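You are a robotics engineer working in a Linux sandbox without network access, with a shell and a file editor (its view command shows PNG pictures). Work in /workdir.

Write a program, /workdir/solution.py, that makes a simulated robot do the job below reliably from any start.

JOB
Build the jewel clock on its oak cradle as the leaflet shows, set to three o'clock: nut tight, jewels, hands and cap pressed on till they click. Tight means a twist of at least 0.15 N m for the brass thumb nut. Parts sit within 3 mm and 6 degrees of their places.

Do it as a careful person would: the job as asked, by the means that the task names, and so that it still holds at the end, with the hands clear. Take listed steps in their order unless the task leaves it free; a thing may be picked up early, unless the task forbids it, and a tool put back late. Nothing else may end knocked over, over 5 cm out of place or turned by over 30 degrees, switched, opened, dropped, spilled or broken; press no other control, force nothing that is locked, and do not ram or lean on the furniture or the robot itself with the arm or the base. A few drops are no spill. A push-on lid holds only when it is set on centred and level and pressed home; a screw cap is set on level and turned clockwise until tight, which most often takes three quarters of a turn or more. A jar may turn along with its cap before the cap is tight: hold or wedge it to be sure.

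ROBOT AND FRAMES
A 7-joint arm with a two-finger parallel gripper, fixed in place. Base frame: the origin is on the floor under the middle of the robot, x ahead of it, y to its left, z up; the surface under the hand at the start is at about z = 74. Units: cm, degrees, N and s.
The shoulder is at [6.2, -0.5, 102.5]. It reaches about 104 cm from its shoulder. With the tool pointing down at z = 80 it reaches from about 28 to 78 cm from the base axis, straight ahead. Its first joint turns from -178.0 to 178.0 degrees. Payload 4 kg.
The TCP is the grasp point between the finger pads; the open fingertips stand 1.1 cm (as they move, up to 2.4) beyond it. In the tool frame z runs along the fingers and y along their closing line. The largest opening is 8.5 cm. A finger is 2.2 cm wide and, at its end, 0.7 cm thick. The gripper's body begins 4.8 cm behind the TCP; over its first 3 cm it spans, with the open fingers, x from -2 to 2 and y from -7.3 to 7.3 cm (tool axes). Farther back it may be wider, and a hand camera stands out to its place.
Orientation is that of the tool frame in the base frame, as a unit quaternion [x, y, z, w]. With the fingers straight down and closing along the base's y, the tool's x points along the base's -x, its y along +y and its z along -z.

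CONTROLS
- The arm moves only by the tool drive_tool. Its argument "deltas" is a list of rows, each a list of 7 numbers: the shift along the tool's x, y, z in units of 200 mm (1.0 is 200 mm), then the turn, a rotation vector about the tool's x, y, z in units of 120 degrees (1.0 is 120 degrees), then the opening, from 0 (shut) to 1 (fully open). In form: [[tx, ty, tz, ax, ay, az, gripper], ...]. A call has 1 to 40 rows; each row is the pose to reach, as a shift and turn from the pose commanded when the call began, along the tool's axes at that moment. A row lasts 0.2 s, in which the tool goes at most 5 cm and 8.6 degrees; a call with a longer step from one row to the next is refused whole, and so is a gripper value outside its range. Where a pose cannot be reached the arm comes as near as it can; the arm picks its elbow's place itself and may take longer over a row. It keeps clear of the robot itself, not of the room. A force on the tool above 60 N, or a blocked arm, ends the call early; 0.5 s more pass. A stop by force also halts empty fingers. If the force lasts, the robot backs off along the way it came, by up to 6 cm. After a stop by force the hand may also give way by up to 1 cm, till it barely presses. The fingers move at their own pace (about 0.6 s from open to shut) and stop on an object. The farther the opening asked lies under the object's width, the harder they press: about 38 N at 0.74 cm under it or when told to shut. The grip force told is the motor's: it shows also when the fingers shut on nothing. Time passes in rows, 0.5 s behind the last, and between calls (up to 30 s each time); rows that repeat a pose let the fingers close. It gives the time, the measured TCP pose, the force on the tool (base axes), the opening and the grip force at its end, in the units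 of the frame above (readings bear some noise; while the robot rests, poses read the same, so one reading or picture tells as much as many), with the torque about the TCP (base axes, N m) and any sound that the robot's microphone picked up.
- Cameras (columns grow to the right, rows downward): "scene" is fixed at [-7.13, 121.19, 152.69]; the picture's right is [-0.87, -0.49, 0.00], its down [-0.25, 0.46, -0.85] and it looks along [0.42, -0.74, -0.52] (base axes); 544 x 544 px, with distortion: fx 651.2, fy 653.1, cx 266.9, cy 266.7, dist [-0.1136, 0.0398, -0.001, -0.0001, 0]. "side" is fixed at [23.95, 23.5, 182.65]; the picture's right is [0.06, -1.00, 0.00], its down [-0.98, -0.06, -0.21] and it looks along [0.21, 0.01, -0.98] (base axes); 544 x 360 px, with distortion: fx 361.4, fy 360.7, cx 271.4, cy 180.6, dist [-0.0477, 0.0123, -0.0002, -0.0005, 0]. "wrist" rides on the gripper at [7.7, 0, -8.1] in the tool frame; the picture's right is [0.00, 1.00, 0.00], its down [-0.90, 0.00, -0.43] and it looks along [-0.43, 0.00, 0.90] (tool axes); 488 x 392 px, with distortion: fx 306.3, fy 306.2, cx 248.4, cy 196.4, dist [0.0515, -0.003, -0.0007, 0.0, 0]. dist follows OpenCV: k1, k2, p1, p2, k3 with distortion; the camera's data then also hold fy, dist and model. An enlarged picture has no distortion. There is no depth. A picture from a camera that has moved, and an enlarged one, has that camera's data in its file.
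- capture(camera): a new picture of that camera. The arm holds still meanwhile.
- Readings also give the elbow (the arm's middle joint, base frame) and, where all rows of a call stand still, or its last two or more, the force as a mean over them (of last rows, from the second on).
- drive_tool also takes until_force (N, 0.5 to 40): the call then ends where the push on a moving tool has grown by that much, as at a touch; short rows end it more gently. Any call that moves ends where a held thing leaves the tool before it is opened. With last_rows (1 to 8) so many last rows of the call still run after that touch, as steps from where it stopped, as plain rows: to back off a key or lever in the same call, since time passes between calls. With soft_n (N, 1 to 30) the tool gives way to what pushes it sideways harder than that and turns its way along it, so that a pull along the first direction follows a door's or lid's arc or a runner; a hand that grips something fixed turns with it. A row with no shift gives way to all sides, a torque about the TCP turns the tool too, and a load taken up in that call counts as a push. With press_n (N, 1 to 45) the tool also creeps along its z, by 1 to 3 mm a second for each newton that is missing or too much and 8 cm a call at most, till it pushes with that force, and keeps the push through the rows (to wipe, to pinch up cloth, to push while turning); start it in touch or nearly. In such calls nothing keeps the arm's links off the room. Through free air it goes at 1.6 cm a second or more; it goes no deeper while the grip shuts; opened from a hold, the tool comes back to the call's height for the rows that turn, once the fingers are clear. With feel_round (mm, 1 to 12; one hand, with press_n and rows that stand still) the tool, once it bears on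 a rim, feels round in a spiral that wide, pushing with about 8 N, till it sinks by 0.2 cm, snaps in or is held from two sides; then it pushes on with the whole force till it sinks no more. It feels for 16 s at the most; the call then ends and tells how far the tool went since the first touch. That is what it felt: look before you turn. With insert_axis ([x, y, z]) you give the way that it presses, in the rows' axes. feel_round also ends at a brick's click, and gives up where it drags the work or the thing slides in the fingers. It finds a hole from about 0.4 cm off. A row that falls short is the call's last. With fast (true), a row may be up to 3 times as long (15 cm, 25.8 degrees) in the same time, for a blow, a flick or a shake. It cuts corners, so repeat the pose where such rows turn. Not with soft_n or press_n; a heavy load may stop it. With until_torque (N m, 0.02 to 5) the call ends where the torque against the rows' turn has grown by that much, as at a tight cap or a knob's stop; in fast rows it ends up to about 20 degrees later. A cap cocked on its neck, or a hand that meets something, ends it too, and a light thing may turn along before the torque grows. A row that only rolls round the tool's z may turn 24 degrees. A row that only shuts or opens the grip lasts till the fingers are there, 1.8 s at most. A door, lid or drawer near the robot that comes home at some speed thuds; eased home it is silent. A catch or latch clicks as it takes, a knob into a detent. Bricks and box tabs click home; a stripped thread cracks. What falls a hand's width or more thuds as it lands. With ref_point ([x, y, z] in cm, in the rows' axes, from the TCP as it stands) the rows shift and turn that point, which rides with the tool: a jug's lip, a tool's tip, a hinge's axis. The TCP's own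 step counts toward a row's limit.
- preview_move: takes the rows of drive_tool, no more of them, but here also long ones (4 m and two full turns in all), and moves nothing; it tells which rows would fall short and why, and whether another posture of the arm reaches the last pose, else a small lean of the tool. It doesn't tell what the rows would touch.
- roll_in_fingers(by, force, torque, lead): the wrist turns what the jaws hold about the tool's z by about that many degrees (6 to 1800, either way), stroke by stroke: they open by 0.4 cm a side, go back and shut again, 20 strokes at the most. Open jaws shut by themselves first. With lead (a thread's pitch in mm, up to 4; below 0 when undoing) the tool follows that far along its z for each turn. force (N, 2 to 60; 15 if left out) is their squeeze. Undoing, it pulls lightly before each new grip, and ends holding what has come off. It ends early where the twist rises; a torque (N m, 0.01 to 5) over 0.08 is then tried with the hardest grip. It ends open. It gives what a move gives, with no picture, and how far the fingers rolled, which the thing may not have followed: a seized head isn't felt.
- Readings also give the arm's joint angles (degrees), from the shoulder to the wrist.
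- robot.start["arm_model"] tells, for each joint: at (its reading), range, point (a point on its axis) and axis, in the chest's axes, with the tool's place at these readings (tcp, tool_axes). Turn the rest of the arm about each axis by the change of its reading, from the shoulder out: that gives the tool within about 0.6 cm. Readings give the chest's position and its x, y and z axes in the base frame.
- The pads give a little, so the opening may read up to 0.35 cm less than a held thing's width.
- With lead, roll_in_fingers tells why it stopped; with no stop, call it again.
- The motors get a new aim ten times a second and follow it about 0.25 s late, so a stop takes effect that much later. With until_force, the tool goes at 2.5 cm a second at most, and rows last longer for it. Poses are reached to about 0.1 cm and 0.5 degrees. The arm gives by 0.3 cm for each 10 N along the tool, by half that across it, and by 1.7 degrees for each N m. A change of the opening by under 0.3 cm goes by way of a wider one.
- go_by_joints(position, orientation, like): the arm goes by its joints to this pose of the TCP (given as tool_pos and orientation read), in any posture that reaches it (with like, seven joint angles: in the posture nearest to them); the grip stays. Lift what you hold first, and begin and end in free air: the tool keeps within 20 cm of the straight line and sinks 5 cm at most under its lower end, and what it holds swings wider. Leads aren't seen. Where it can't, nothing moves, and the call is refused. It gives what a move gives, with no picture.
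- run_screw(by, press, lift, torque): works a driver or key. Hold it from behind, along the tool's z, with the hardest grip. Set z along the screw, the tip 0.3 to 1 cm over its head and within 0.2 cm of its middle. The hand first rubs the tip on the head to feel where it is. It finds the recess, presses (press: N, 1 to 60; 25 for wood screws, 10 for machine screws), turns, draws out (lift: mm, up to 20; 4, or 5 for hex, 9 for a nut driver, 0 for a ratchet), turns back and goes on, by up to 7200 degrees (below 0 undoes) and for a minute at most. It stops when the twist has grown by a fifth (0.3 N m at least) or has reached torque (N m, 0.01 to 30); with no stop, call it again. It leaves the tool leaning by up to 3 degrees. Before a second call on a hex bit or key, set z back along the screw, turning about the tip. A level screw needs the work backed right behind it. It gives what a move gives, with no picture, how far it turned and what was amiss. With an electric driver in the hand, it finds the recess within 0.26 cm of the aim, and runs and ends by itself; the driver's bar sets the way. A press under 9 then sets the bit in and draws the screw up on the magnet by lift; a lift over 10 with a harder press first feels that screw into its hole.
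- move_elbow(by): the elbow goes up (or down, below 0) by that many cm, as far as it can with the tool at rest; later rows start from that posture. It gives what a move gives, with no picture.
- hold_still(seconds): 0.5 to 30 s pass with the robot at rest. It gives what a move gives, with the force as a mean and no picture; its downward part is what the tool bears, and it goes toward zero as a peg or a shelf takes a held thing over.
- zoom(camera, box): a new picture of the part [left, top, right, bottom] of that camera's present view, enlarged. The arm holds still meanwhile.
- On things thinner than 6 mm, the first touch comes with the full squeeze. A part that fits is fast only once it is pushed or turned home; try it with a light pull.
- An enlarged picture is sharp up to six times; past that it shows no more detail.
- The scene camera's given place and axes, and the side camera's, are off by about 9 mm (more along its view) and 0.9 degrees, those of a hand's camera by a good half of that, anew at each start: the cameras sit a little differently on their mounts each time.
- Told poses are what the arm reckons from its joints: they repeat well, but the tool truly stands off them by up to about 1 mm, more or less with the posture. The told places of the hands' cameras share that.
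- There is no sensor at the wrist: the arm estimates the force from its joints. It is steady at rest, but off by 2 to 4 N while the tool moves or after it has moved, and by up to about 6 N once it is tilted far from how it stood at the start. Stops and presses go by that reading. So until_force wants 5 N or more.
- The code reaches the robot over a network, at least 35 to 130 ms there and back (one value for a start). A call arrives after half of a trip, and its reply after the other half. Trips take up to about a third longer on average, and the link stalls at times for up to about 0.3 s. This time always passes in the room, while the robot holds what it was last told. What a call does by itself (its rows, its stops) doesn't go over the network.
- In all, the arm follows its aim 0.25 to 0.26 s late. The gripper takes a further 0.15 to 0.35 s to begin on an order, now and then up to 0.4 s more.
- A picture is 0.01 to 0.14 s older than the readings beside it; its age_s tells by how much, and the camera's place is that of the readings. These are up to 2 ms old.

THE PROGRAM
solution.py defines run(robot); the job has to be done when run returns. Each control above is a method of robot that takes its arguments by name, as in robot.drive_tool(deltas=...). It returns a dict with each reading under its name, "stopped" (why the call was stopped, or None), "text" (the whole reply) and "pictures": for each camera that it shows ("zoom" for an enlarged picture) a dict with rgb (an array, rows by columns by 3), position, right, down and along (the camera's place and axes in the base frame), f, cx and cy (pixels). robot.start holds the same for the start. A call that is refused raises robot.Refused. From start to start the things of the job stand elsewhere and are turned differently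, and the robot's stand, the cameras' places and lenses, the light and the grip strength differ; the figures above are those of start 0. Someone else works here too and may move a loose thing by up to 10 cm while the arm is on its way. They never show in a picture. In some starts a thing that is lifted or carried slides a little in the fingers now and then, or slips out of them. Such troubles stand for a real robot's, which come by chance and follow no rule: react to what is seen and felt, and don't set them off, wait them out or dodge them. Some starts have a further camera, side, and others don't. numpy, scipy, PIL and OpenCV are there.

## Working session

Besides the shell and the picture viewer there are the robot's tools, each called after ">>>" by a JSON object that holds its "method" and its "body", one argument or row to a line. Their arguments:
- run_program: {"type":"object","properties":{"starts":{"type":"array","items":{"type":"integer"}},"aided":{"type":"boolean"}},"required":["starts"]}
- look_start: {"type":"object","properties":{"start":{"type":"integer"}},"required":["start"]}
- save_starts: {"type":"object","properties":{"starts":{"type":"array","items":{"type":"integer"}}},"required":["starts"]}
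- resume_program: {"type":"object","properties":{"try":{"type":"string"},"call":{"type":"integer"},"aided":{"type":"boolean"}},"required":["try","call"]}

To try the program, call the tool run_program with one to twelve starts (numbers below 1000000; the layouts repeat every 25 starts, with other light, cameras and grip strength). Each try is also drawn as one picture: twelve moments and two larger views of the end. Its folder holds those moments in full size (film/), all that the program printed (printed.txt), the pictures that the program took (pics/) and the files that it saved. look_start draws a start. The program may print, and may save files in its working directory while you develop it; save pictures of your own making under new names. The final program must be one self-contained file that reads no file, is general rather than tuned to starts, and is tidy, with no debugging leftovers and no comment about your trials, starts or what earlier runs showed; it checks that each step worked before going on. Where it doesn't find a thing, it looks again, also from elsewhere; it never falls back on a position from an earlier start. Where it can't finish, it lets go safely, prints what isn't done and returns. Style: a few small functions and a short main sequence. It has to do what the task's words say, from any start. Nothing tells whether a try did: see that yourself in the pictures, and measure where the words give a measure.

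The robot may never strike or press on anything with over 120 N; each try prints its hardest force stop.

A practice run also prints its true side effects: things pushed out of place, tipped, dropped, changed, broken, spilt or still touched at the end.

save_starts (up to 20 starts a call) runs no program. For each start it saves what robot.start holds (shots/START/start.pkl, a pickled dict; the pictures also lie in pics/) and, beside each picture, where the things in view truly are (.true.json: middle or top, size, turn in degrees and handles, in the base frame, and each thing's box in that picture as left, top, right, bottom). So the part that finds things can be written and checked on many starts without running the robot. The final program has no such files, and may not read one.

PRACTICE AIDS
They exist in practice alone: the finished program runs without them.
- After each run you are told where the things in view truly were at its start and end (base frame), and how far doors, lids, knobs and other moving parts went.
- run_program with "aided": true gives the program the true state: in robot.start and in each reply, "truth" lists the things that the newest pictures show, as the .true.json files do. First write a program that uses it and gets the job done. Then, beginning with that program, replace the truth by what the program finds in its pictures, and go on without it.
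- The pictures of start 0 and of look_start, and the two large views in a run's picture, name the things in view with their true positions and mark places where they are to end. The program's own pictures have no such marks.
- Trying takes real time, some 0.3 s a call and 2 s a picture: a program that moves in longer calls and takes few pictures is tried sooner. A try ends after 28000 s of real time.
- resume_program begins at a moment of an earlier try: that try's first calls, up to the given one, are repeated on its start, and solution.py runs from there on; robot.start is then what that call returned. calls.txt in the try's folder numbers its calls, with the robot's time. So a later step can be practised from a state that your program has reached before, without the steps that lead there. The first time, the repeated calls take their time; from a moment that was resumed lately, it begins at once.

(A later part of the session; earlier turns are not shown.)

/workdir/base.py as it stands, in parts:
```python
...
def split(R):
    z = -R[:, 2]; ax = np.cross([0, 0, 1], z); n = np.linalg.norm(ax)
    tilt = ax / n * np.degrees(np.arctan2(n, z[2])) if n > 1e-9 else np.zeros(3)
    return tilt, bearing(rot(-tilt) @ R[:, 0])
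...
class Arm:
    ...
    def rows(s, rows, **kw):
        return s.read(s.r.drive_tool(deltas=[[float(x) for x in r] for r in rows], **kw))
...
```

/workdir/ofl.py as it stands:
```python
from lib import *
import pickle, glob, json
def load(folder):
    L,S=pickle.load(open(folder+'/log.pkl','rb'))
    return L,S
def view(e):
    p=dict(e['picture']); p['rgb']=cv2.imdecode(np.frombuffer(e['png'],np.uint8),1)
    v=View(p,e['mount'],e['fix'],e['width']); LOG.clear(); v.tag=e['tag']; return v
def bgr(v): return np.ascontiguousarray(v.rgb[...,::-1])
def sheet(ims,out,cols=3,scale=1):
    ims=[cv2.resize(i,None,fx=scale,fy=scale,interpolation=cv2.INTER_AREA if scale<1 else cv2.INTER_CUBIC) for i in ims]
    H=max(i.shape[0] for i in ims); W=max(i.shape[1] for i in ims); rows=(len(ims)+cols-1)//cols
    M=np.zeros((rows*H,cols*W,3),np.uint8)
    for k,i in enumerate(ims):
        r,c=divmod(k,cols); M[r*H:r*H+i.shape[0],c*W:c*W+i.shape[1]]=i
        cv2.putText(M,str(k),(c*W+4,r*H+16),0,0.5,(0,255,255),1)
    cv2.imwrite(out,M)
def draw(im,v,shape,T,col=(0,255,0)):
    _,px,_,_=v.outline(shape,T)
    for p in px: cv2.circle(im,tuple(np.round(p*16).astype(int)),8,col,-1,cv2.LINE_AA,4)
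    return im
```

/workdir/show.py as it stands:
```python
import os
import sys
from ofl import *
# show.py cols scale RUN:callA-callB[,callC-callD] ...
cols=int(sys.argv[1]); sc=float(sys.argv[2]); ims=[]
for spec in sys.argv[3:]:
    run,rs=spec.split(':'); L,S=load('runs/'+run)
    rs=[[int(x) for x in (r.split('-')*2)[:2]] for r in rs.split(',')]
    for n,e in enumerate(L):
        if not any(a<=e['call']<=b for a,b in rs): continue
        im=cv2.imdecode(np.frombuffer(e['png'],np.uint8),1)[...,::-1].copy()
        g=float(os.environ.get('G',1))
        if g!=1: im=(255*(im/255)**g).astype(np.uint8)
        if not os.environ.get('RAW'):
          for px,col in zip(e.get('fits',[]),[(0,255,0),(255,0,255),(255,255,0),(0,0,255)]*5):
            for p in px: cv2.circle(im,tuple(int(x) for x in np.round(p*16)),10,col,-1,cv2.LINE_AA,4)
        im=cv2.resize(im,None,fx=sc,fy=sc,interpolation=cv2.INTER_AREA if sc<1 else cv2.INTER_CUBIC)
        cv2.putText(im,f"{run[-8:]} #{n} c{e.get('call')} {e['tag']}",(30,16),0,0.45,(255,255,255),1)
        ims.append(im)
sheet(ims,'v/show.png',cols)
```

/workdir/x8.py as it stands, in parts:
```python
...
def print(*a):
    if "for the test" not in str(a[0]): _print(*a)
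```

```bash
cd /workdir && cat > jt.py <<'EOF'
import sys,pickle,re
S=pickle.load(open(f'runs/{sys.argv[1]}/log.pkl','rb'))[1]; a,b=int(sys.argv[2]),int(sys.argv[3])
for n,name,k,text in S['calls']:
    if a<=n<=b and name!='zoom':
        d=dict(l.split(': ',1) for l in text.split('\n') if ': ' in l)
        f=lambda s: ' '.join(str(round(float(x))) for x in re.findall(r'-?[\d.]+',s))
        extra=[l[:110] for l in text.split('\n') if l.split(':')[0] not in ('tool_pos','force','wrist_torque','grip_width','gripper_force','orientation','joint angles','elbow','chest position','chest axes','clock',"joints allow a turn about the tool's z of",'mean force')]
        print(n,name[:6],'P',f(d['tool_pos']),'J',f(d['joint angles']),'E',f(d['elbow']),*extra)
EOF
python3 jt.py 022_start0 372 446; G=0.6 python3 show.py 4 0.62 022_start12:62-73
```

```text
372 drive_ P 57 21 89 J 33 42 6 76 10 65 58 E 30 15 134
373 drive_ P 57 21 89 J 33 43 3 75 16 67 72 E 30 15 133
375 drive_ P 59 18 86 J 16 65 17 39 -27 105 -23 E 43 10 120
377 drive_ P 59 18 83 J 16 67 17 40 -27 102 -21 E 43 10 119
378 drive_ P 59 18 81 J 17 69 18 41 -28 100 -20 E 44 11 117
379 drive_ P 59 18 81 J 17 69 18 41 -28 100 -20 E 44 11 117
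380 drive_ P 59 18 83 J 17 67 18 40 -28 103 -21 E 43 11 119
381 drive_ P 55 1 79 J 68 69 56 127 -20 -11 -64 E 22 36 117
382 drive_ P 55 1 77 J 67 71 55 126 -21 -12 -65 E 22 37 115
383 drive_ P 55 1 77 J 67 71 55 126 -21 -12 -65 E 22 37 115
384 drive_ P 55 1 80 J 68 68 57 127 -20 -10 -63 E 21 36 118
385 drive_ P 55 1 83 J 70 63 60 128 -18 -7 -60 E 20 35 121
386 move_e P 55 1 83 J 41 46 16 126 -76 -42 6 E 30 20 131 out of reach, approached as far as the arm can: row 1
387 drive_ P 56 -6 88 J -34 45 -47 87 -145 -64 159 E 30 -17 133
389 drive_ P 56 -6 88 J -34 45 -47 87 -145 -64 159 E 30 -17 133
390 move_e P 56 -6 88 J -24 39 -28 88 -160 -58 171 E 30 -11 135 out of reach, approached as far as the arm can: row 1
391 drive_ P 56 5 88 J -18 43 -41 87 -149 -62 149 E 33 -9 134
393 drive_ P 56 5 88 J -18 43 -41 87 -149 -62 149 E 33 -9 134
394 move_e P 56 5 88 J -4 37 -15 88 -169 -57 165 E 31 -2 136 out of reach, approached as far as the arm can: row 1
395 drive_ P 56 0 83 J -18 44 -30 91 -154 -52 159 E 33 -10 133
397 drive_ P 56 0 80 J -20 48 -33 92 -148 -50 154 E 35 -11 131
398 drive_ P 56 0 78 J -21 51 -35 93 -143 -48 151 E 36 -12 129
399 drive_ P 56 0 78 J -21 51 -35 93 -143 -48 151 E 36 -12 129
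400 drive_ P 56 0 80 J -22 49 -37 92 -145 -52 152 E 35 -12 131
401 drive_ P 56 0 84 J -25 47 -42 91 -144 -57 151 E 33 -13 132
402 move_e P 56 0 84 J -15 42 -24 91 -160 -52 164 E 33 -8 134 out of reach, approached as far as the arm can: row 1
403 drive_ P 58 14 83 J -8 51 -43 83 -143 -61 150 E 38 -5 129
406 drive_ P 58 13 82 J -8 52 -42 84 -142 -59 149 E 38 -5 129
407 drive_ P 58 14 81 J -8 53 -42 84 -141 -58 149 E 39 -5 128 heard: snap
408 drive_ P 58 14 81 J -8 53 -42 84 -141 -58 149 E 39 -5 128
409 drive_ P 58 14 81 J -8 53 -42 84 -141 -58 149 E 39 -5 128
410 drive_ P 58 14 85 J -9 50 -44 83 -143 -62 150 E 37 -6 130
411 drive_ P 58 13 85 J -9 50 -44 82 -143 -62 150 E 37 -6 130
412 move_e P 58 13 85 J 9 42 -10 83 -171 -55 171 E 34 4 134 out of reach, approached as far as the arm can: row 1
413 drive_ P 69 -19 88 J -30 63 -46 44 -140 -84 168 E 38 -19 122
415 drive_ P 69 -19 88 J -30 63 -46 44 -140 -84 168 E 38 -19 122
416 move_e P 69 -19 88 J -26 60 -32 45 -153 -81 173 E 38 -17 124 out of reach, approached as far as the arm can: row 1
417 drive_ P 71 -8 88 J -20 62 -43 46 -143 -82 159 E 40 -13 123
419 drive_ P 71 -8 88 J -20 62 -43 46 -143 -82 159 E 40 -13 123
420 move_e P 71 -8 88 J -13 57 -18 46 -165 -78 168 E 40 -9 125 out of reach, approached as far as the arm can: row 1
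421 drive_ P 70 -16 86 J -36 67 -49 44 -152 -80 84 E 37 -23 120
423 drive_ P 70 -16 86 J -35 67 -49 44 -152 -80 84 E 37 -23 120
424 move_e P 70 -16 86 J -30 62 -29 45 -172 -78 92 E 38 -19 122 out of reach, approached as far as the arm can: row 1
425 drive_ P 70 -13 86 J -35 81 -98 58 -90 -98 175 E 39 -25 110 out of reach, approached as far as the arm can: row 21 (row 21: joint 7 at its end (1 is at the shoulder); sho
426 drive_ P 70 -13 86 J -34 81 -98 58 -90 -98 175 E 39 -24 110
427 drive_ P 70 -13 86 J -34 81 -98 58 -90 -98 175 E 39 -24 110
428 drive_ P 70 -13 87 J -34 80 -98 57 -91 -99 176 E 39 -24 111 out of reach, approached as far as the arm can: row 1 (row 1: joint 7 at its end (1 is at the shoulder); short
429 drive_ P 70 -13 87 J -34 80 -98 57 -91 -99 176 E 39 -24 111
430 drive_ P 55 -15 105 J -60 63 -115 96 -99 -98 121 E 23 -33 122 the upper arm leant on something, up to 31 N stops so far: 1 stopped in row 7: the arm was blocked; the commanded pose is now the measured one
431 drive_ P 55 -15 105 J -60 63 -116 96 -99 -98 121 E 23 -33 122 stops so far: 1
432 drive_ P 55 -15 105 J -60 63 -116 96 -99 -98 121 E 23 -33 122 stops so far: 1
433 drive_ P 52 -13 105 J -62 60 -117 102 -103 -98 115 E 21 -33 124 the upper arm leant on something, up to 42 N hardest press of base, trunk or arm so far: 40 N stops so far: 2 stopped in row 3: the arm was blocked; the commanded pose is now the measured one
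434 drive_ P 52 -13 105 J -62 60 -117 102 -103 -98 115 E 21 -33 124 hardest press of base, trunk or arm so far: 40 N stops so far: 2
435 drive_ P 52 -13 105 J -62 60 -117 102 -103 -98 115 E 21 -33 124 hardest press of base, trunk or arm so far: 40 N stops so far: 2
436 drive_ P 47 -13 106 J -67 58 -122 108 -107 -98 110 E 18 -33 125 the upper arm leant on something, up to 63 N hardest press of base, trunk or arm so far: 62 N stops so far: 3 stopped in row 3: the arm was blocked (upper arm on something outside); the commanded pose is now the measured
437 drive_ P 48 -12 106 J -67 58 -122 108 -107 -98 110 E 18 -33 125 the upper arm leant on something, up to 16 N hardest press of base, trunk or arm so far: 62 N stops so far: 3
438 drive_ P 47 -12 106 J -67 58 -122 108 -107 -98 110 E 18 -33 125 hardest press of base, trunk or arm so far: 62 N stops so far: 3
439 drive_ P 46 -12 106 J -69 56 -122 110 -109 -96 110 E 17 -33 126 the upper arm leant on something, up to 36 N hardest press of base, trunk or arm so far: 62 N stops so far: 4 stopped in row 2: the arm was blocked; the commanded pose is now the measured one
440 drive_ P 46 -12 106 J -68 57 -123 110 -108 -97 109 E 18 -33 126 the upper arm leant on something, up to 5 N hardest press of base, trunk or arm so far: 62 N stops so far: 4
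441 drive_ P 46 -12 106 J -68 57 -123 110 -108 -97 109 E 18 -33 126 the upper arm leant on something, up to 4 N hardest press of base, trunk or arm so far: 62 N stops so far: 4
442 drive_ P 45 -12 106 J -72 54 -122 112 -111 -94 109 E 15 -33 127 the upper arm leant on something, up to 50 N hardest press of base, trunk or arm so far: 62 N stops so far: 5 stopped in row 2: the arm was blocked; the commanded pose is now the measured one
443 drive_ P 45 -12 106 J -70 56 -124 112 -110 -96 107 E 16 -33 126 hardest press of base, trunk or arm so far: 62 N stops so far: 5
444 drive_ P 45 -12 106 J -70 56 -124 112 -110 -96 107 E 16 -33 126 hardest press of base, trunk or arm so far: 62 N stops so far: 5
445 drive_ P 41 -12 106 J -78 51 -126 116 -115 -91 107 E 11 -32 129 the upper arm leant on something, up to 44 N hardest press of base, trunk or arm so far: 62 N stops so far: 6 stopped in row 3: the arm was blocked (upper arm on something outside); the commanded pose is now the measured
446 drive_ P 41 -12 106 J -78 51 -126 116 -115 -91 107 E 11 -32 129 hardest press of base, trunk or arm so far: 62 N stops so far: 6
```

View /workdir/v/show.png

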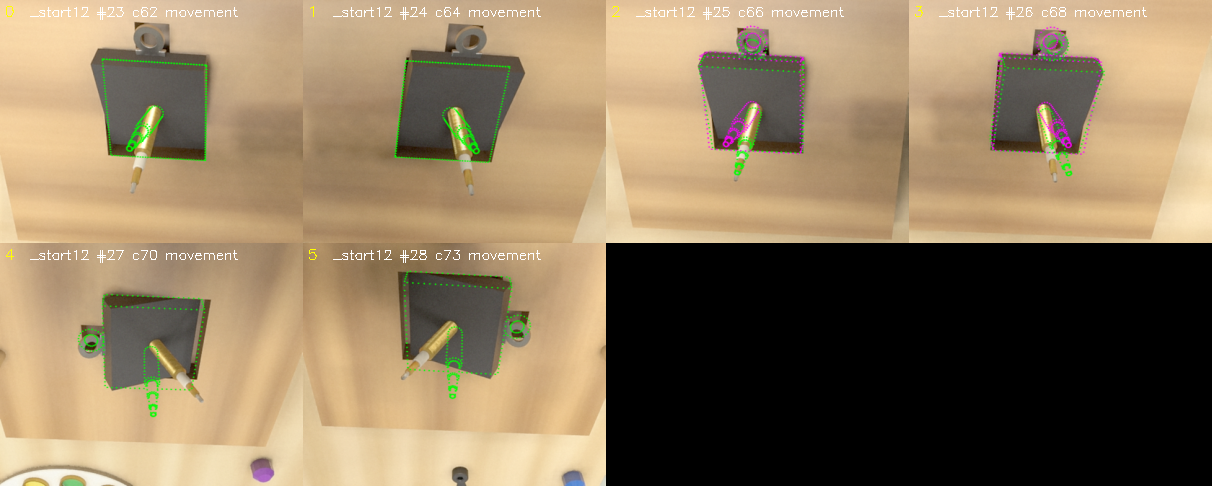

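```bash
cd /workdir && cat > js.py <<'EOF'
import sys,pickle,re,glob,numpy as np
from scipy.spatial.transform import Rotation as R
for run in [r for a in sys.argv[1:] for r in sorted(glob.glob(f'runs/{a}*'))]:
    S=pickle.load(open(f'{run}/log.pkl','rb'))[1]; rows=[]; odd=[]
    for n,name,k,text in S['calls']:
        d=dict(l.split(': ',1) for l in text.split('\n') if ': ' in l)
        if 'joint angles' not in d or name=='zoom': continue
        f=lambda s: [float(x) for x in re.findall(r'-?[\d.]+',s)]
        tilt=np.degrees(np.arccos(np.clip(-R.from_quat(f(d['orientation'])).as_matrix()[2,2],-1,1)))
        rows.append([n,tilt,*f(d['joint angles']),*f(d['elbow'])])
        if name!='move_elbow' and 'out of reach' in text: odd.append(n)
        if 'leant' in text: odd.append(-n)
    A=np.array(rows); up=A[:,1]<10
    print(run[5:],'|J3|max',abs(A[:,4]).max(),'|J5|max up',abs(A[up,6]).max(),'all',abs(A[:,6]).max(),'J6min up',A[up,7].min(),'all',A[:,7].min(),'J7',abs(A[:,8]).max(),'elbow z',A[:,11].min(),'elb',sum(c[1]=='move_elbow' for c in S['calls']),'joints',sum(c[1]=='go_by_joints' for c in S['calls']),odd[:8])
EOF
python3 js.py 017 018 020; python3 -c "
import pickle
st=pickle.load(open('shots/12/start.pkl','rb')); print(str(st['arm_model'])[:1200])"
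```

```text
017_start0 |J3|max 66.7 |J5|max up 57.7 all 57.7 J6min up 14.8 all -67.9 J7 124.5 elbow z 115.5 elb 0 joints 1 []
017_start10 |J3|max 63.1 |J5|max up 55.3 all 55.3 J6min up 36.1 all 25.0 J7 107.5 elbow z 114.61 elb 0 joints 1 []
017_start4 |J3|max 65.6 |J5|max up 56.3 all 56.3 J6min up 22.7 all 21.7 J7 134.7 elbow z 113.41 elb 4 joints 1 []
017_start9 |J3|max 63.8 |J5|max up 55.8 all 55.8 J6min up 36.1 all 24.2 J7 125.5 elbow z 114.1 elb 0 joints 1 []
018_start1 |J3|max 72.7 |J5|max up 64.3 all 117.5 J6min up 29.3 all -68.4 J7 138.8 elbow z 113.99 elb 2 joints 1 []
018_start2 |J3|max 43.1 |J5|max up 28.0 all 46.0 J6min up 43.5 all 12.9 J7 117.8 elbow z 119.9 elb 2 joints 1 []
018_start3 |J3|max 72.5 |J5|max up 65.0 all 65.0 J6min up 23.8 all -67.1 J7 100.4 elbow z 115.2 elb 1 joints 1 []
018_start4 |J3|max 105.2 |J5|max up 169.0 all 174.1 J6min up -111.9 all -117.6 J7 175.5 elbow z 110.19 elb 25 joints 1 [126, 705, 728, 773]
018_start5 |J3|max 67.9 |J5|max up 61.6 all 61.6 J6min up 27.6 all -67.7 J7 143.2 elbow z 113.9 elb 4 joints 1 []
018_start6 |J3|max 67.0 |J5|max up 59.6 all 59.6 J6min up 15.1 all -67.2 J7 129.7 elbow z 114.3 elb 7 joints 1 []
018_start7 |J3|max 70.3 |J5|max up 63.3 all 63.3 J6min up 35.7 all -67.5 J7 102.1 elbow z 115.41 elb 1 joints 1 []
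018_start8 |J3|max 69.4 |J5|max up 58.6 all 58.6 J6min up 20.3 all 15.1 J7 131.3 elbow z 114.69 elb 4 joints 1 []
020_start11 |J3|max 73.0 |J5|max up 64.9 all 77.9 J6min up 30.0 all -66.9 J7 174.5 elbow z 113.3 elb 4 joints 1 []
020_start12 |J3|max 82.4 |J5|max up 66.9 all 66.9 J6min up 36.6 all -24.7 J7 102.5 elbow z 116.0 elb 2 joints 1 []
020_start2 |J3|max 70.2 |J5|max up 63.6 all 63.6 J6min up 34.3 all -67.0 J7 144.6 elbow z 114.7 elb 1 joints 1 []
020_start6 |J3|max 73.2 |J5|max up 65.2 all 65.2 J6min up 14.6 all -68.1 J7 128.5 elbow z 114.4 elb 0 joints 1 []
020_start8 |J3|max 64.1 |J5|max up 57.2 all 57.2 J6min up 20.1 all 14.3 J7 118.8 elbow z 115.01 elb 2 joints 1 []
020_start9 |J3|max 62.2 |J5|max up 56.7 all 56.7 J6min up 35.7 all 24.4 J7 149.6 elbow z 114.89 elb 0 joints 1 []
{'at': [53.66, 17.35, -0.92, 91.71, 0.33, 70.9, 125.38], 'range': [[-175.0, 175.0], [-126.0, 126.0], [-175.0, 175.0], [2.0, 145.0], [-175.0, 175.0], [-117.0, 117.0], [-175.0, 175.0]], 'point': [[6.0, 0.0, -12.84], [6.43, -0.32, 0.0], [10.66, 4.36, 20.08], [13.86, 9.78, 40.16], [24.75, 26.21, 33.36], [30.53, 34.39, 29.9], [30.53, 34.4, 13.16]], 'axis': [[0.0, 0.0, 1.0], [-0.8055, 0.5926, 0.0], [-0.1767, -0.2402, -0.9545], [-0.8145, 0.5802, 0.0048], [-0.5471, -0.7707, 0.3265], [-0.8156, 0.5787, -0.0006], [-0.001, -0.0003, 1.0]], 'slides': [False, False, False, False, False, False, False], 'tcp': [30.54, 34.41, -1.05], 'tool_axes': [[-1.0, -0.0005, -0.001], [-0.0005, 1.0, 0.0003], [0.001, 0.0003, -1.0]]}
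```

View /workdir/runs/022_start0/film.png

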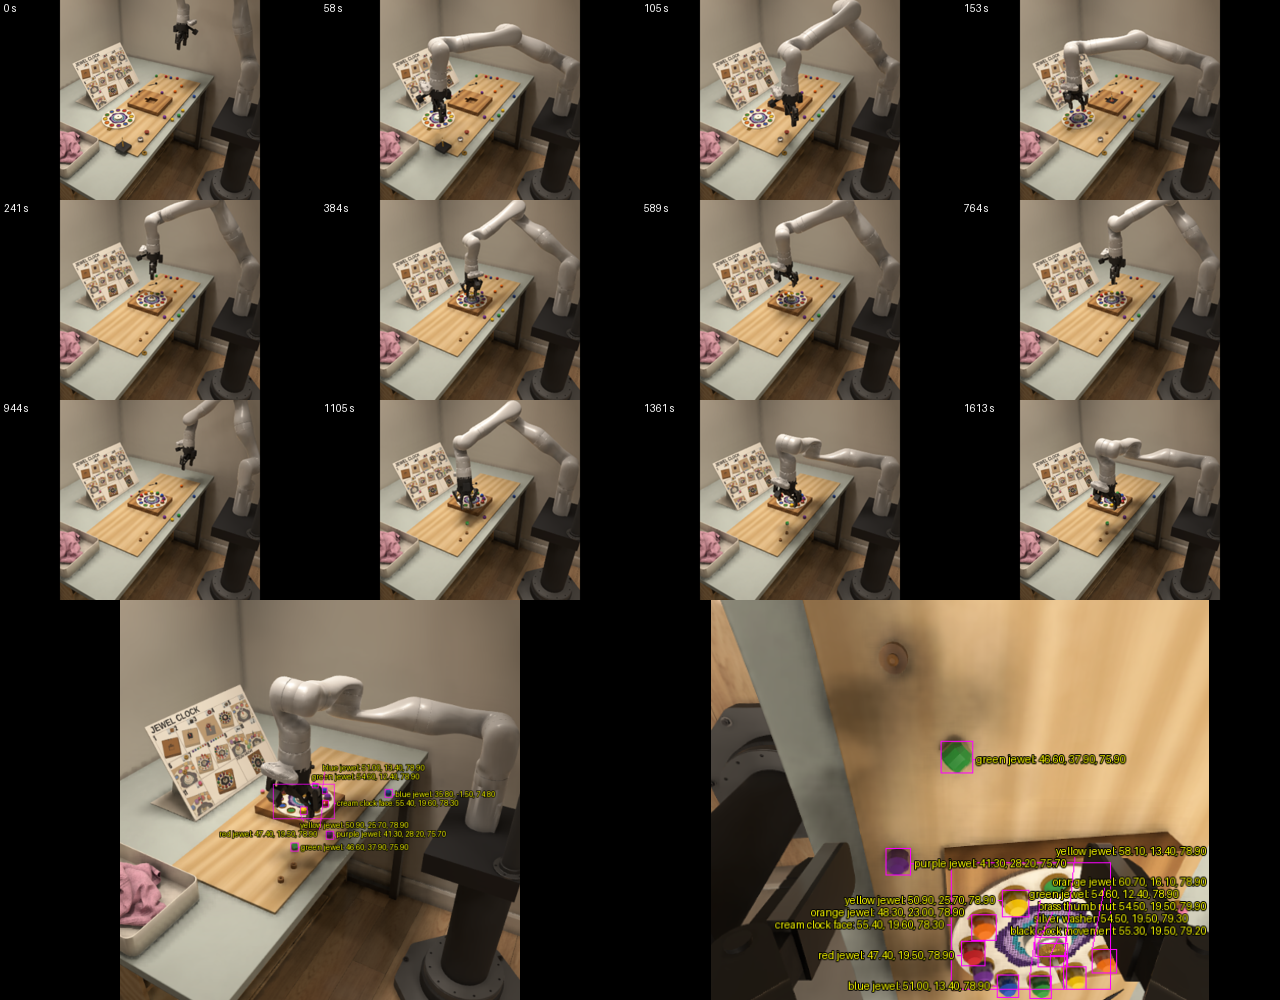

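```bash
cd /workdir && wc -l src/*.py && cat mk.sh && cat src/a_geo.py src/b_models.py
```

```text
  119 src/a_geo.py
   50 src/b_models.py
  136 src/c_vision.py
  160 src/d_arm.py
   71 src/e_setup.py
  109 src/f_survey.py
   69 src/g_parts.py
  266 src/h_bench.py
  184 src/i_grasp.py
  223 src/j_fit.py
   99 src/k_main.py
   67 src/z_dev.py
 1553 total
#!/bin/bash
# dev build: all of src + an experiment file; with RUN CALL also the checkpoint to resume from
cat src/[a-y]_*.py src/z_dev.py > lib.py; cp lib.py solution.py
python3 - "$2" "$3" >> solution.py <<'PY'
import sys,pickle,base64
if sys.argv[1]:
    S=pickle.load(open(f'runs/{sys.argv[1]}/log.pkl','rb'))[1]; n=int(sys.argv[2])
    print('BLOB =',repr(base64.b64encode(pickle.dumps((n,S['ck'][n])))))
else: print('BLOB = None')
PY
cat $1 >> solution.py; python3 -c "import ast;ast.parse(open('solution.py').read())"; date
from dataclasses import dataclass
from itertools import product

import cv2
import numpy as np
from scipy.optimize import least_squares
from scipy.spatial import ConvexHull, cKDTree
from scipy.spatial.transform import Rotation

# ---------------------------------------------------------------- poses

X, Y, Z = np.eye(3)


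def pose(at=(0, 0, 0), turn=(0, 0, 0)):
    """4x4 pose from a place (cm) and a rotation vector (degrees)."""
    T = np.eye(4)
    T[:3, :3] = Rotation.from_rotvec(np.array(turn, float), degrees=True).as_matrix()
    T[:3, 3] = at
    return T


def turn_of(T):
    return Rotation.from_matrix(T[:3, :3]).as_rotvec(degrees=True)


def inv(T):
    return np.linalg.inv(T)


def apply(T, points):
    return np.asarray(points, float) @ T[:3, :3].T + T[:3, 3]


def nudged(T, shift=(0, 0, 0), turn=(0, 0, 0)):
    """T turned about its own origin and shifted, both along the base's axes."""
    out = pose(turn=turn) @ T
    out[:3, 3] = T[:3, 3] + shift
    return out


def norm(v):
    return np.linalg.norm(v, axis=-1)


def unit(v):
    return v / (norm(v)[..., None] + 1e-12)


def wrap(angle):
    return (angle + 180) % 360 - 180


def bearing(v):
    return np.degrees(np.arctan2(v[1], v[0]))


def toward(angle):
    return np.array([np.cos(np.radians(angle)), np.sin(np.radians(angle)), 0])


def swing(a, b):
    """The shortest rotation vector that takes direction a to direction b."""
    axis = np.cross(a, b)
    return unit(axis) * np.degrees(np.arctan2(norm(axis), np.dot(a, b)))


# ---------------------------------------------------------------- shapes

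def lathe(*profile, at=(0, 0), sides=24):
    """Rings of a round, convex piece from (radius, height) pairs."""
    circle = np.array([toward(360 * k / sides) for k in range(sides)])
    return np.array([circle * r + (*at, z) for r, z in profile])


def prism(corners, *heights):
    return np.array([[(x, y, z) for x, y in corners] for z in heights], float)


def block(x0, x1, y0, y1, *heights):
    return prism([(x0, y0), (x1, y0), (x1, y1), (x0, y1)], *heights)


class Shape:
    """Convex pieces, each a stack of rings; a piece of one ring is a drawn line, such as a hole's rim."""

    def __init__(self, *pieces, step=0.15):
        self.hulls = [np.unique(ConvexHull(p.reshape(-1, 3)).equations.round(5), axis=0)
                      for p in pieces if len(p) > 1]
        self.corners = np.concatenate([p.reshape(-1, 3) for p in pieces])
        rows = []
        for piece in pieces:
            for ring in piece:
                rows += [(a, b, 0 * Z, 0 * Z) for a, b in zip(ring, np.roll(ring, -1, 0))]
            for low, high in zip(piece, piece[1:]):
                normal = np.cross(np.roll(low, -1, 0) - low, high - low) * (len(low) > 12)
                rows += zip(low, high, normal, np.roll(normal, 1, 0))
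        samples = []
        for a, b, left, right in rows:
            n = max(1, round(norm(b - a) / step))
            samples += [(a + (b - a) * (k + 0.5) / n, (b - a) / n, left, right) for k in range(n)]
        self.points, self.spans, self.left, self.right = np.array(samples).transpose(1, 0, 2)

    def hides(self, points, eye, margin=-0.005):
        """Which points are hidden from the eye, all in the shape's own frame."""
        hidden = np.zeros(len(points), bool)
        for planes in self.hulls:
            start = points @ planes[:, :3].T + planes[:, 3] - margin
            rate = (eye - points) @ planes[:, :3].T + 1e-12
            cross = -start / rate
            hidden |= np.where(rate < 0, cross, 0).max(1).clip(0) < np.where(rate > 0, cross, 1).min(1)
        return hidden

    def edges(self, eye):
        """Points on the creases and outlines seen from the eye, and the piece of edge that each stands for."""
        sight = eye - self.points
        keep = (self.left * sight).sum(1) * (self.right * sight).sum(1) <= 0
        keep[keep] = ~self.hides(self.points[keep], eye)
        return self.points[keep], self.spans[keep]


# ---------------------------------------------------------------- the kit (cm; x is twelve o'clock)

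NOTCHED = [(-2.86, -2.86), (2.86, -2.86), (2.86, -0.9), (4.65, -0.9), (4.65, 0.9), (2.86, 0.9), (2.86, 2.86), (-2.86, 2.86)]
POCKET = Shape(prism(NOTCHED, 0))
RIM = block(-9.2, 11.2, -9.2, 9.2, 0)
CRADLE = Shape(prism(NOTCHED, 0), RIM, step=0.4)
BOARD_Z, BENCH_Z, TABLE_EDGE = -2.6, -3.5, -20.5  # in the cradle's frame

SOCKETS = [7.07 * toward(-30 * hour) + 0.6 * Z for hour in range(12)]
SHAFT = [lathe((0.4, -0.35), (0.4, 2.68), (0.3, 2.78), sides=16), lathe((0.275, 2.78), (0.275, 3.77), sides=16),
         lathe((0.19, 3.77), (0.19, 4.65), sides=16), lathe((0.12, 4.65), (0.12, 5.18), sides=16)]
BOSS = lathe((2.22, 0.62), (2.2, 1.61))
BARE_SHAFT = Shape(block(-2.8, 2.8, -2.8, 2.8, -0.45, -0.4), *SHAFT)
SHAFT_IN_POCKET = Shape(prism(NOTCHED, 0), *SHAFT)
SHAFT_IN_BOSS = Shape(BOSS, *SHAFT)

MOVEMENT = Shape(block(-2.8, 2.8, -2.8, 2.8, 0.15, 1.6), *[piece + 2 * Z for piece in SHAFT],
                 lathe((0.77, 0.56), at=(3.66, 0)), lathe((0.4, 0.56), at=(3.66, 0)), step=0.3)
DIAL = [lathe((8.97, 0.6), sides=72), BOSS, lathe((0.44, 1.62)), block(8.97, 10.8, -1, 1, 0.5),
        *[lathe((r, 1.07), at=c[:2]) for c in SOCKETS for r in (1.085, 1.29)]]
FACE = Shape(*DIAL, step=0.4)
FACE_ON_CRADLE = Shape(*DIAL, RIM, step=0.4)
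RING = Shape(lathe((1.2, 0), (1.2, 0.38)), lathe((0.5, 0)), lathe((0.5, 0.4)))
WASHER = Shape(lathe((1.4, 0), (1.4, 0.31), (0.5, 0.42)), lathe((0.5, 0)))
NUT = Shape(lathe((1.19, 0), (1.19, 0.8)), lathe((0.5, 0)), lathe((0.5, 0.8)))
JEWEL = Shape(lathe((0.87, 0), (0.985, 0.15), (0.985, 1.24), (0.59, 1.7)))
CAP = Shape(lathe((0.675, 0), (0.675, 0.55), (0.675, 0.97), (0.35, 1.28)))


def clock_hand(hole, widest, half_width, length):
    blade = [(0.7, -0.23), (widest, -half_width), (length, 0), (widest, half_width), (0.7, 0.23)]
    return Shape(lathe((0.79, 0), (0.79, 0.84)), lathe((hole, 0)), lathe((hole, 0.86)), prism(blade, 0.07))


HUB = Shape(lathe((0.79, 0), (0.79, 0.84)), lathe((0.31, 0)), lathe((0.31, 0.86)))
HOUR = clock_hand(0.36, 2.8, 0.63, 4.6)
MINUTE = clock_hand(0.27, 4.1, 0.44, 6.7)


def fingertip(width):
    """How far the fingertips stand beyond the TCP at this opening."""
    return np.sqrt(32.7 - (width / 2 - 0.55) ** 2) - 3.29


def fingers(width):
    tip, y = fingertip(width), width / 2
    parts = [(1.15, y - 0.03, y + 0.8, tip + 0.05), (1.2, y + 0.7, y + 1.7, tip - 1.5), (1.9, y - 0.03, y + 4, tip - 3.6)]
    return Shape(*[block(-x, x, s * near, s * far, -6, end) for x, near, far, end in parts for s in (1, -1)], step=9)
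```

```bash
cd /workdir && cat src/c_vision.py src/d_arm.py
```

```text
# ---------------------------------------------------------------- fitting shapes to pictures

FREE, LEVEL, SLIDE = (0, 0, 0, 0, 0, 0), (0, 0, 0, 99, 99, 0), (0, 0, 999, 99, 99, 0)


def to_lab(rgb):
    return cv2.cvtColor(rgb.clip(0, 1).astype(np.float32), cv2.COLOR_RGB2Lab)


def camera_pose(picture):
    axes = np.c_[picture["right"], picture["down"], picture["along"]]
    return pose(picture["position"], Rotation.from_matrix(axes).as_rotvec(degrees=True))


class View:
    """A picture of the hand's camera, with the camera's and the tool's pose."""

    def __init__(self, picture, mount, fix, width):
        self.rgb, self.f, self.centre = picture["rgb"], picture["f"], np.array([picture["cx"], picture["cy"]])
        self.size = np.array(self.rgb.shape[1::-1])
        self.told = camera_pose(picture)
        self.camera, self.tool = self.told @ fix, self.told @ inv(mount)
        self.covers = [(fingers(width), self.tool)]
        self.lab = cv2.GaussianBlur(to_lab(self.rgb / 255), (0, 0), 1.0)
        gx, gy = (cv2.Sobel(self.lab, cv2.CV_32F, d, 1 - d, scale=1 / 8) for d in (1, 0))
        self.faint = 0.35 + 2 * float(np.median(norm(gx)))
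        slopes = [norm(gx * np.float32(np.cos(a)) + gy * np.float32(np.sin(a))) for a in np.arange(8) * np.pi / 8]
        maps = []
        for k in range(8):
            crisp = (slopes[k] - np.maximum(0.6 * slopes[k - 4], cv2.GaussianBlur(slopes[k], (0, 0), 4))).clip(0)
            maps.append(cv2.blur(cv2.dilate(crisp / (crisp + self.faint), np.ones((3, 3))), (3, 3))[::2, ::2] - 0.25)
        self.maps = np.array(maps)

    def project(self, points):
        q = apply(inv(self.camera), points)
        return q[..., :2] / q[..., 2:] * self.f + self.centre

    def on_plane(self, pixels, z):
        rays = np.insert((np.array(pixels, float) - self.centre) / self.f, 2, 1, axis=-1) @ self.camera[:3, :3].T
        return self.camera[:3, 3] + rays * (z - self.camera[2, 3]) / rays[..., 2:]

    def sees(self, points, margin=3):
        pixels = self.project(points)
        seen = ((pixels > margin) & (pixels < self.size - margin)).all(1)
        for shape, T in self.covers:
            seen &= ~shape.hides(apply(inv(T), points), apply(inv(T), self.camera[:3, 3]))
        return seen

    def outline(self, shape, T):
        """The shape's visible edges: points, pixels, normals and lengths in the picture."""
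        points, spans = shape.edges(apply(inv(T), self.camera[:3, 3]))
        points, spans = apply(T, points), spans @ T[:3, :3].T
        seen = self.sees(points)
        points, pixels = points[seen], self.project(points[seen])
        along = self.project(points + spans[seen]) - pixels
        crowd = cKDTree(pixels).query_ball_point(pixels, 2.0, return_length=True)
        return points, pixels, unit(along)[:, ::-1] * (1, -1), norm(along) / crowd

    def match(self, shape, T, reach):
        """For each edge point, the offset to the best edge within reach pixels, and that edge's strength."""
        points, pixels, normals, lengths = self.outline(shape, T)
        if not len(points):
            return points, pixels, normals, lengths, lengths, lengths
        steps = np.arange(-reach - 1.5, reach + 1.6, 0.5)
        spots = (pixels[:, None] + normals[:, None] * steps[:, None]).astype(np.float32)
        profile = cv2.remap(self.lab, spots[..., 0], spots[..., 1], cv2.INTER_LINEAR, borderMode=cv2.BORDER_REPLICATE)
        slope = norm(profile[:, 4:] - profile[:, :-4]) / 2
        before, here, after, steps = slope[:, :-2], slope[:, 1:-1], slope[:, 2:], steps[3:-3]
        strength = (here >= before) * (here >= after) * here ** 2 / (here ** 2 + self.faint ** 2 * 2)
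        best = np.arange(len(points)), (strength * np.exp(-0.5 * (steps / reach) ** 2)).argmax(1)
        fine = (before[best] - after[best]) / (before[best] - 2 * here[best] + after[best] - 1e-6) / 4
        return points, pixels, normals, lengths, steps[best[1]] + fine.clip(-0.25, 0.25), strength[best]

    def votes(self, shape, T, reach):
        """How well the outline lies on edges, for each shift in the picture (in steps of two pixels)."""
        _, pixels, normals, lengths = self.outline(shape, T)
        if getattr(self, "reach", None) != reach:
            padded = np.pad(self.maps, ((0, 0), (reach, reach), (reach, reach)))
            self.reach, self.windows = reach, np.lib.stride_tricks.sliding_window_view(padded, (2 * reach + 1,) * 2, (1, 2))
        bins = np.round(np.arctan2(normals[:, 1], normals[:, 0]) * 8 / np.pi).astype(int) % 8
        u, v = np.round(pixels / 2).astype(int).T
        return np.tensordot(lengths.astype(np.float32), self.windows[bins, v, u], 1)


def search(views, shape, guesses, span, rise=0.0):
    """Shifts each guess (all near one place) by up to span sideways and rise upward onto the edges; best first."""
    at = apply(guesses[0], shape.corners.mean(0))
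    step = 2.5 * norm(at - views[0].camera[:3, 3]) / views[0].f
    flat, tall = np.arange(-int(span / step), int(span / step) + 1) * step, np.arange(-int(rise / step / 2), int(rise / step / 2) + 1) * step * 2
    shifts = np.stack(np.meshgrid(flat, flat, tall), -1).reshape(-1, 3)
    moves = [np.round((v.project(at + shifts) - v.project(at)) / 2).astype(int) for v in views]
    reaches = [abs(m).max() for m in moves]
    found = []
    for T in guesses:
        total = sum(v.votes(shape, T, r)[m[:, 1] + r, m[:, 0] + r] for v, m, r in zip(views, moves, reaches))
        found.append((total.max(), nudged(T, shifts[total.argmax()])))
    return [T for _, T in sorted(found, key=lambda f: -f[0])]


def refine(views, shape, start, hold=FREE):
    """Least-squares fit of a pose to the edges; hold ties its shift (cm) and turn (degrees) to the start."""
    T, prior = start, np.diag((np.array(hold) + (1, 1, 1, 0.1, 0.1, 0.1)) ** 2)
    for reach in (5, 4, 3, 2, 2):
        slopes, offsets, strengths = [], [], []
        for view in views:
            points, pixels, normals, lengths, offset, strength = view.match(shape, T, reach)
            slope = np.stack([((view.project(points + 0.01 * axis) - pixels) * normals).sum(1) * 100 for axis in (X, Y, Z)], 1)
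            slopes.append(np.c_[slope, np.radians(np.cross(points - T[:3, 3], slope))])
            offsets.append(offset)
            strengths.append(strength * lengths / 6)
        A, offset, strength = (np.concatenate(v) for v in (slopes, offsets, strengths))
        gone, step = np.r_[T[:3, 3] - start[:3, 3], turn_of(T @ inv(start))], np.zeros(6)
        for _ in range(4):
            weight = strength / (1 + ((offset - A @ step) / (0.4 * reach)) ** 2)
            step = np.linalg.solve(A.T * weight @ A + prior, A.T * weight @ offset - prior @ gone)
        T = nudged(T, step[:3], step[3:])
    return T


def support(views, shape, T):
    """The share of the outline that lies on edges, and the evidence for the pose in pixels of edge."""
    length, offset, strength = (np.concatenate(v) for v in zip(*[view.match(shape, T, 3)[3:] for view in views]))
    met = (length * strength * np.exp(-0.5 * (offset / 1.3) ** 2)).sum()
    return met / (length.sum() + 1e-9), met - 0.3 * length.sum()


def best_fit(views, shape, guesses, hold=FREE):
    return max((refine(views, shape, T, hold) for T in guesses), key=lambda T: support(views, shape, T)[1])


def track(views, shape, guesses, span, hold):
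    """Finds a shape again near where it should be; returns its pose and the share of its outline that shows."""
    T = best_fit(views, shape, search(views, shape, guesses, span)[:5] + guesses[:1], hold)
    return shown(views, shape, T), support(views, shape, T)[0]


# ---------------------------------------------------------------- the arm

class Trouble(Exception):
    """A step did not work."""


class Miss(Trouble):
    """The fingers did not get hold of a part."""


SHOULDER = np.array([6.0, 0.0, 102.5])
UPPER_ARM, FOREARM, WRIST_TO_TCP, FULL_OPENING = 42.1, 31.4, 31.0, 8.5


def azimuth(point):
    return bearing(point - SHOULDER)


def pointing(at, heading, lean=0.0):
    """A downward tool pose with the camera on the side of heading and the fingers leaning that way."""
    return pose(at, heading * Z) @ pose(turn=-lean * Y) @ pose(turn=180 * X)


def tilt_and_heading(T):
    """The tool's tilt from straight down, and its heading counted from the direction away from the robot."""
    tilt = swing(-Z, T[:3, 2])
    return tilt, wrap(bearing(apply(pose(turn=-tilt), T[:3, 0])) - azimuth(T[:3, 3]))


def reachable(T):
    """Whether the arm gets to this pose, elbow up, with room to its joint limits."""
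    line = apply(T, -WRIST_TO_TCP * Z) - SHOULDER
    length = norm(line)
    if not 28 < length < 72.3 or abs(tilt_and_heading(T)[1]) > 160:
        return False
    along = (length ** 2 + UPPER_ARM ** 2 - FOREARM ** 2) / (2 * length)
    elbow = unit(line) * along + unit(np.cross(line, np.cross(Z, line))) * np.sqrt(UPPER_ARM ** 2 - along ** 2)
    return norm(swing(unit(line - elbow), T[:3, 2])) < 108


def line_to(start, goal, step=4.6):
    """Poses along the straight line; the hand turns the way that keeps the wrist off its limit."""
    (tilt0, heading0), (tilt1, heading1) = tilt_and_heading(start), tilt_and_heading(goal)
    first, last = azimuth(start[:3, 3]), azimuth(goal[:3, 3])
    turn, line = heading1 - heading0 + wrap(last - first), (goal - start)[:3, 3]
    count = int(max(norm(line) / step, np.hypot(turn, norm(tilt1 - tilt0)) / 7.0)) + 1
    return [nudged(pointing(start[:3, 3] + k * line, first + heading0 + k * turn), turn=tilt0 + k * (tilt1 - tilt0))
            for k in np.arange(1, count + 1) / count]


class Arm:
    def __init__(self, robot):
        self.robot, self.reply, self.opening, self.settled = robot, robot.start, FULL_OPENING, 0
        self.at = self.reading()
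        self.mount, self.fix = inv(self.at) @ camera_pose(robot.start["pictures"]["wrist"]), np.eye(4)
        self.snaps = self.pops = 0  # how many catches were heard to take and to let go

    def reading(self):
        return pose(self.reply["tool_pos"], Rotation.from_quat(self.reply["orientation"]).as_rotvec(degrees=True))

    @property
    def width(self):
        return self.reply["grip_width"]

    def ask(self, control, **arguments):
        try:
            reply = getattr(self.robot, control)(**arguments)
        except self.robot.Refused as refusal:
            raise Trouble(f"the robot refused a call ({refusal})") from refusal
        heard = " ".join(line for line in reply["text"].splitlines() if line.startswith("heard"))
        self.snaps += heard.count("snap")
        self.pops += heard.count("pop")
        return reply

    def note(self, reply, meant=None, in_touch=False):
        """Keeps track of the commanded pose: readings are noisy, so in free air they only trim it."""
        self.reply = reply
        told = self.reading()
        if meant is not None and in_touch and not reply["stopped"]:
            self.at = meant
        elif meant is None or reply["stopped"] or norm((told - meant)[:3, 3]) > 0.3 or norm(turn_of(told @ inv(meant))) > 1.2:
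            self.at, self.settled = told, 1
        else:
            self.settled += 1
            gain = max(0.15, 1 / self.settled)
            self.at = nudged(meant, gain * (told - meant)[:3, 3], gain * turn_of(told @ inv(meant)))

    def send(self, steps, meant, **options):
        """Drives through (shift, turn) steps in the tool's axes; returns whether a touch ended the call."""
        rows = [[*map(float, shift / 20), *map(float, turn / 120), float(self.opening / FULL_OPENING)] for shift, turn in steps]
        reply = self.ask("drive_tool", deltas=rows, **options)
        if not options and not reply["stopped"] and norm(reply["tool_pos"] - meant[:3, 3]) > 0.2:
            reply = self.ask("drive_tool", deltas=[[0] * 6 + rows[-1][6:]])  # lets the arm catch up
        self.note(reply, None if "press_n" in options else meant, bool(options))
        if "left the tool" in reply["text"]:
            raise Trouble("it slipped out of the fingers")
        if reply["stopped"] and not options:
            raise Trouble(f"the arm was stopped ({reply['stopped']})")
        return bool(reply["stopped"])

    def drive(self, poses, **options):
        steps = [inv(self.at) @ T for T in poses]
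        return self.send([(S[:3, 3], turn_of(S)) for S in steps], poses[-1], **options)

    def move(self, *goals, step=4.6, **options):
        poses = [T for start, goal in zip((self.at, *goals), goals) for T in line_to(start, goal, step)]
        while poses:
            turned = [k for k, T in enumerate(poses[:40]) if norm(turn_of(inv(self.at) @ T)) > 165]
            count = turned[0] if turned else 40
            if self.drive(poses[:count], **options):
                return True
            poses = poses[count:]
        return False

    def roll(self, angle, step=23.0, **options):
        """Turns about the fingers' line, clockwise when they point down."""
        angles = np.linspace(0, angle, int(abs(angle) / step) + 2)[1:]
        return self.send([(0 * Z, a * Z) for a in angles], self.at @ pose(turn=angle * Z), **options)

    def grip(self, opening):
        self.opening = opening
        self.drive([self.at] * 2)

    def unwind(self, goal):
        """Goes by the joints to the plain elbow-up posture."""
        like = [azimuth(goal[:3, 3]), 20, 0, 85, 0, 70, tilt_and_heading(goal)[1]]
        self.note(self.ask("go_by_joints", position=goal[:3, 3].tolist(), like=[float(a) for a in like],
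                           orientation=Rotation.from_matrix(goal[:3, :3]).as_quat().tolist()))

    def raise_elbow(self):
        if abs(self.reply["joint angles"][2]) > 35:
            self.note(self.ask("move_elbow", by=20))

    def picture(self, point=None, half=None):
        """A picture reaching half cm above and below the point, or the whole view."""
        wrist = self.robot.start["pictures"]["wrist"]
        size = np.array(wrist["rgb"].shape[1::-1], float)
        middle, reach = size / 2, size / 2
        if point is not None:
            q = apply(inv(self.at @ self.mount @ self.fix), point)
            reach = reach * np.clip(half / q[2] * wrist["f"] / reach[1], 1 / 6, 1)
            middle = np.clip(q[:2] / q[2] * wrist["f"] + (wrist["cx"], wrist["cy"]), reach, size - reach)
        reply = self.ask("zoom", camera="wrist", box=[*map(float, middle - reach), *map(float, middle + reach)])
        view = View(reply["pictures"]["zoom"], self.mount, self.fix, self.width)
        if self.fix[0, 3]:  # once calibrated, a picture tells the tool's pose better than a reading
            self.at = nudged(self.at, 0.6 * (view.tool - self.at)[:3, 3], 0.3 * turn_of(view.tool @ inv(self.at)))
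            self.settled = 5
        return view

    def viewpoint(self, point, distance, heading=0.0, lean=0.0, aside=0.0, slant=18.0):
        """A pose from which the camera sees the point, slant degrees off the fingers' line and aside cm to one side."""
        sight = distance * np.array([-np.sin(np.radians(slant)), 0, np.cos(np.radians(slant))]) + aside * Y
        for extra in range(0, 50, 5):
            T = nudged(pointing(point, azimuth(point) + heading, lean), turn=-extra * toward(azimuth(point) + 90))
            T = T @ pose(-sight - (self.mount @ self.fix)[:3, 3])
            if reachable(T):
                return T
        raise Trouble("a place is out of sight")
```

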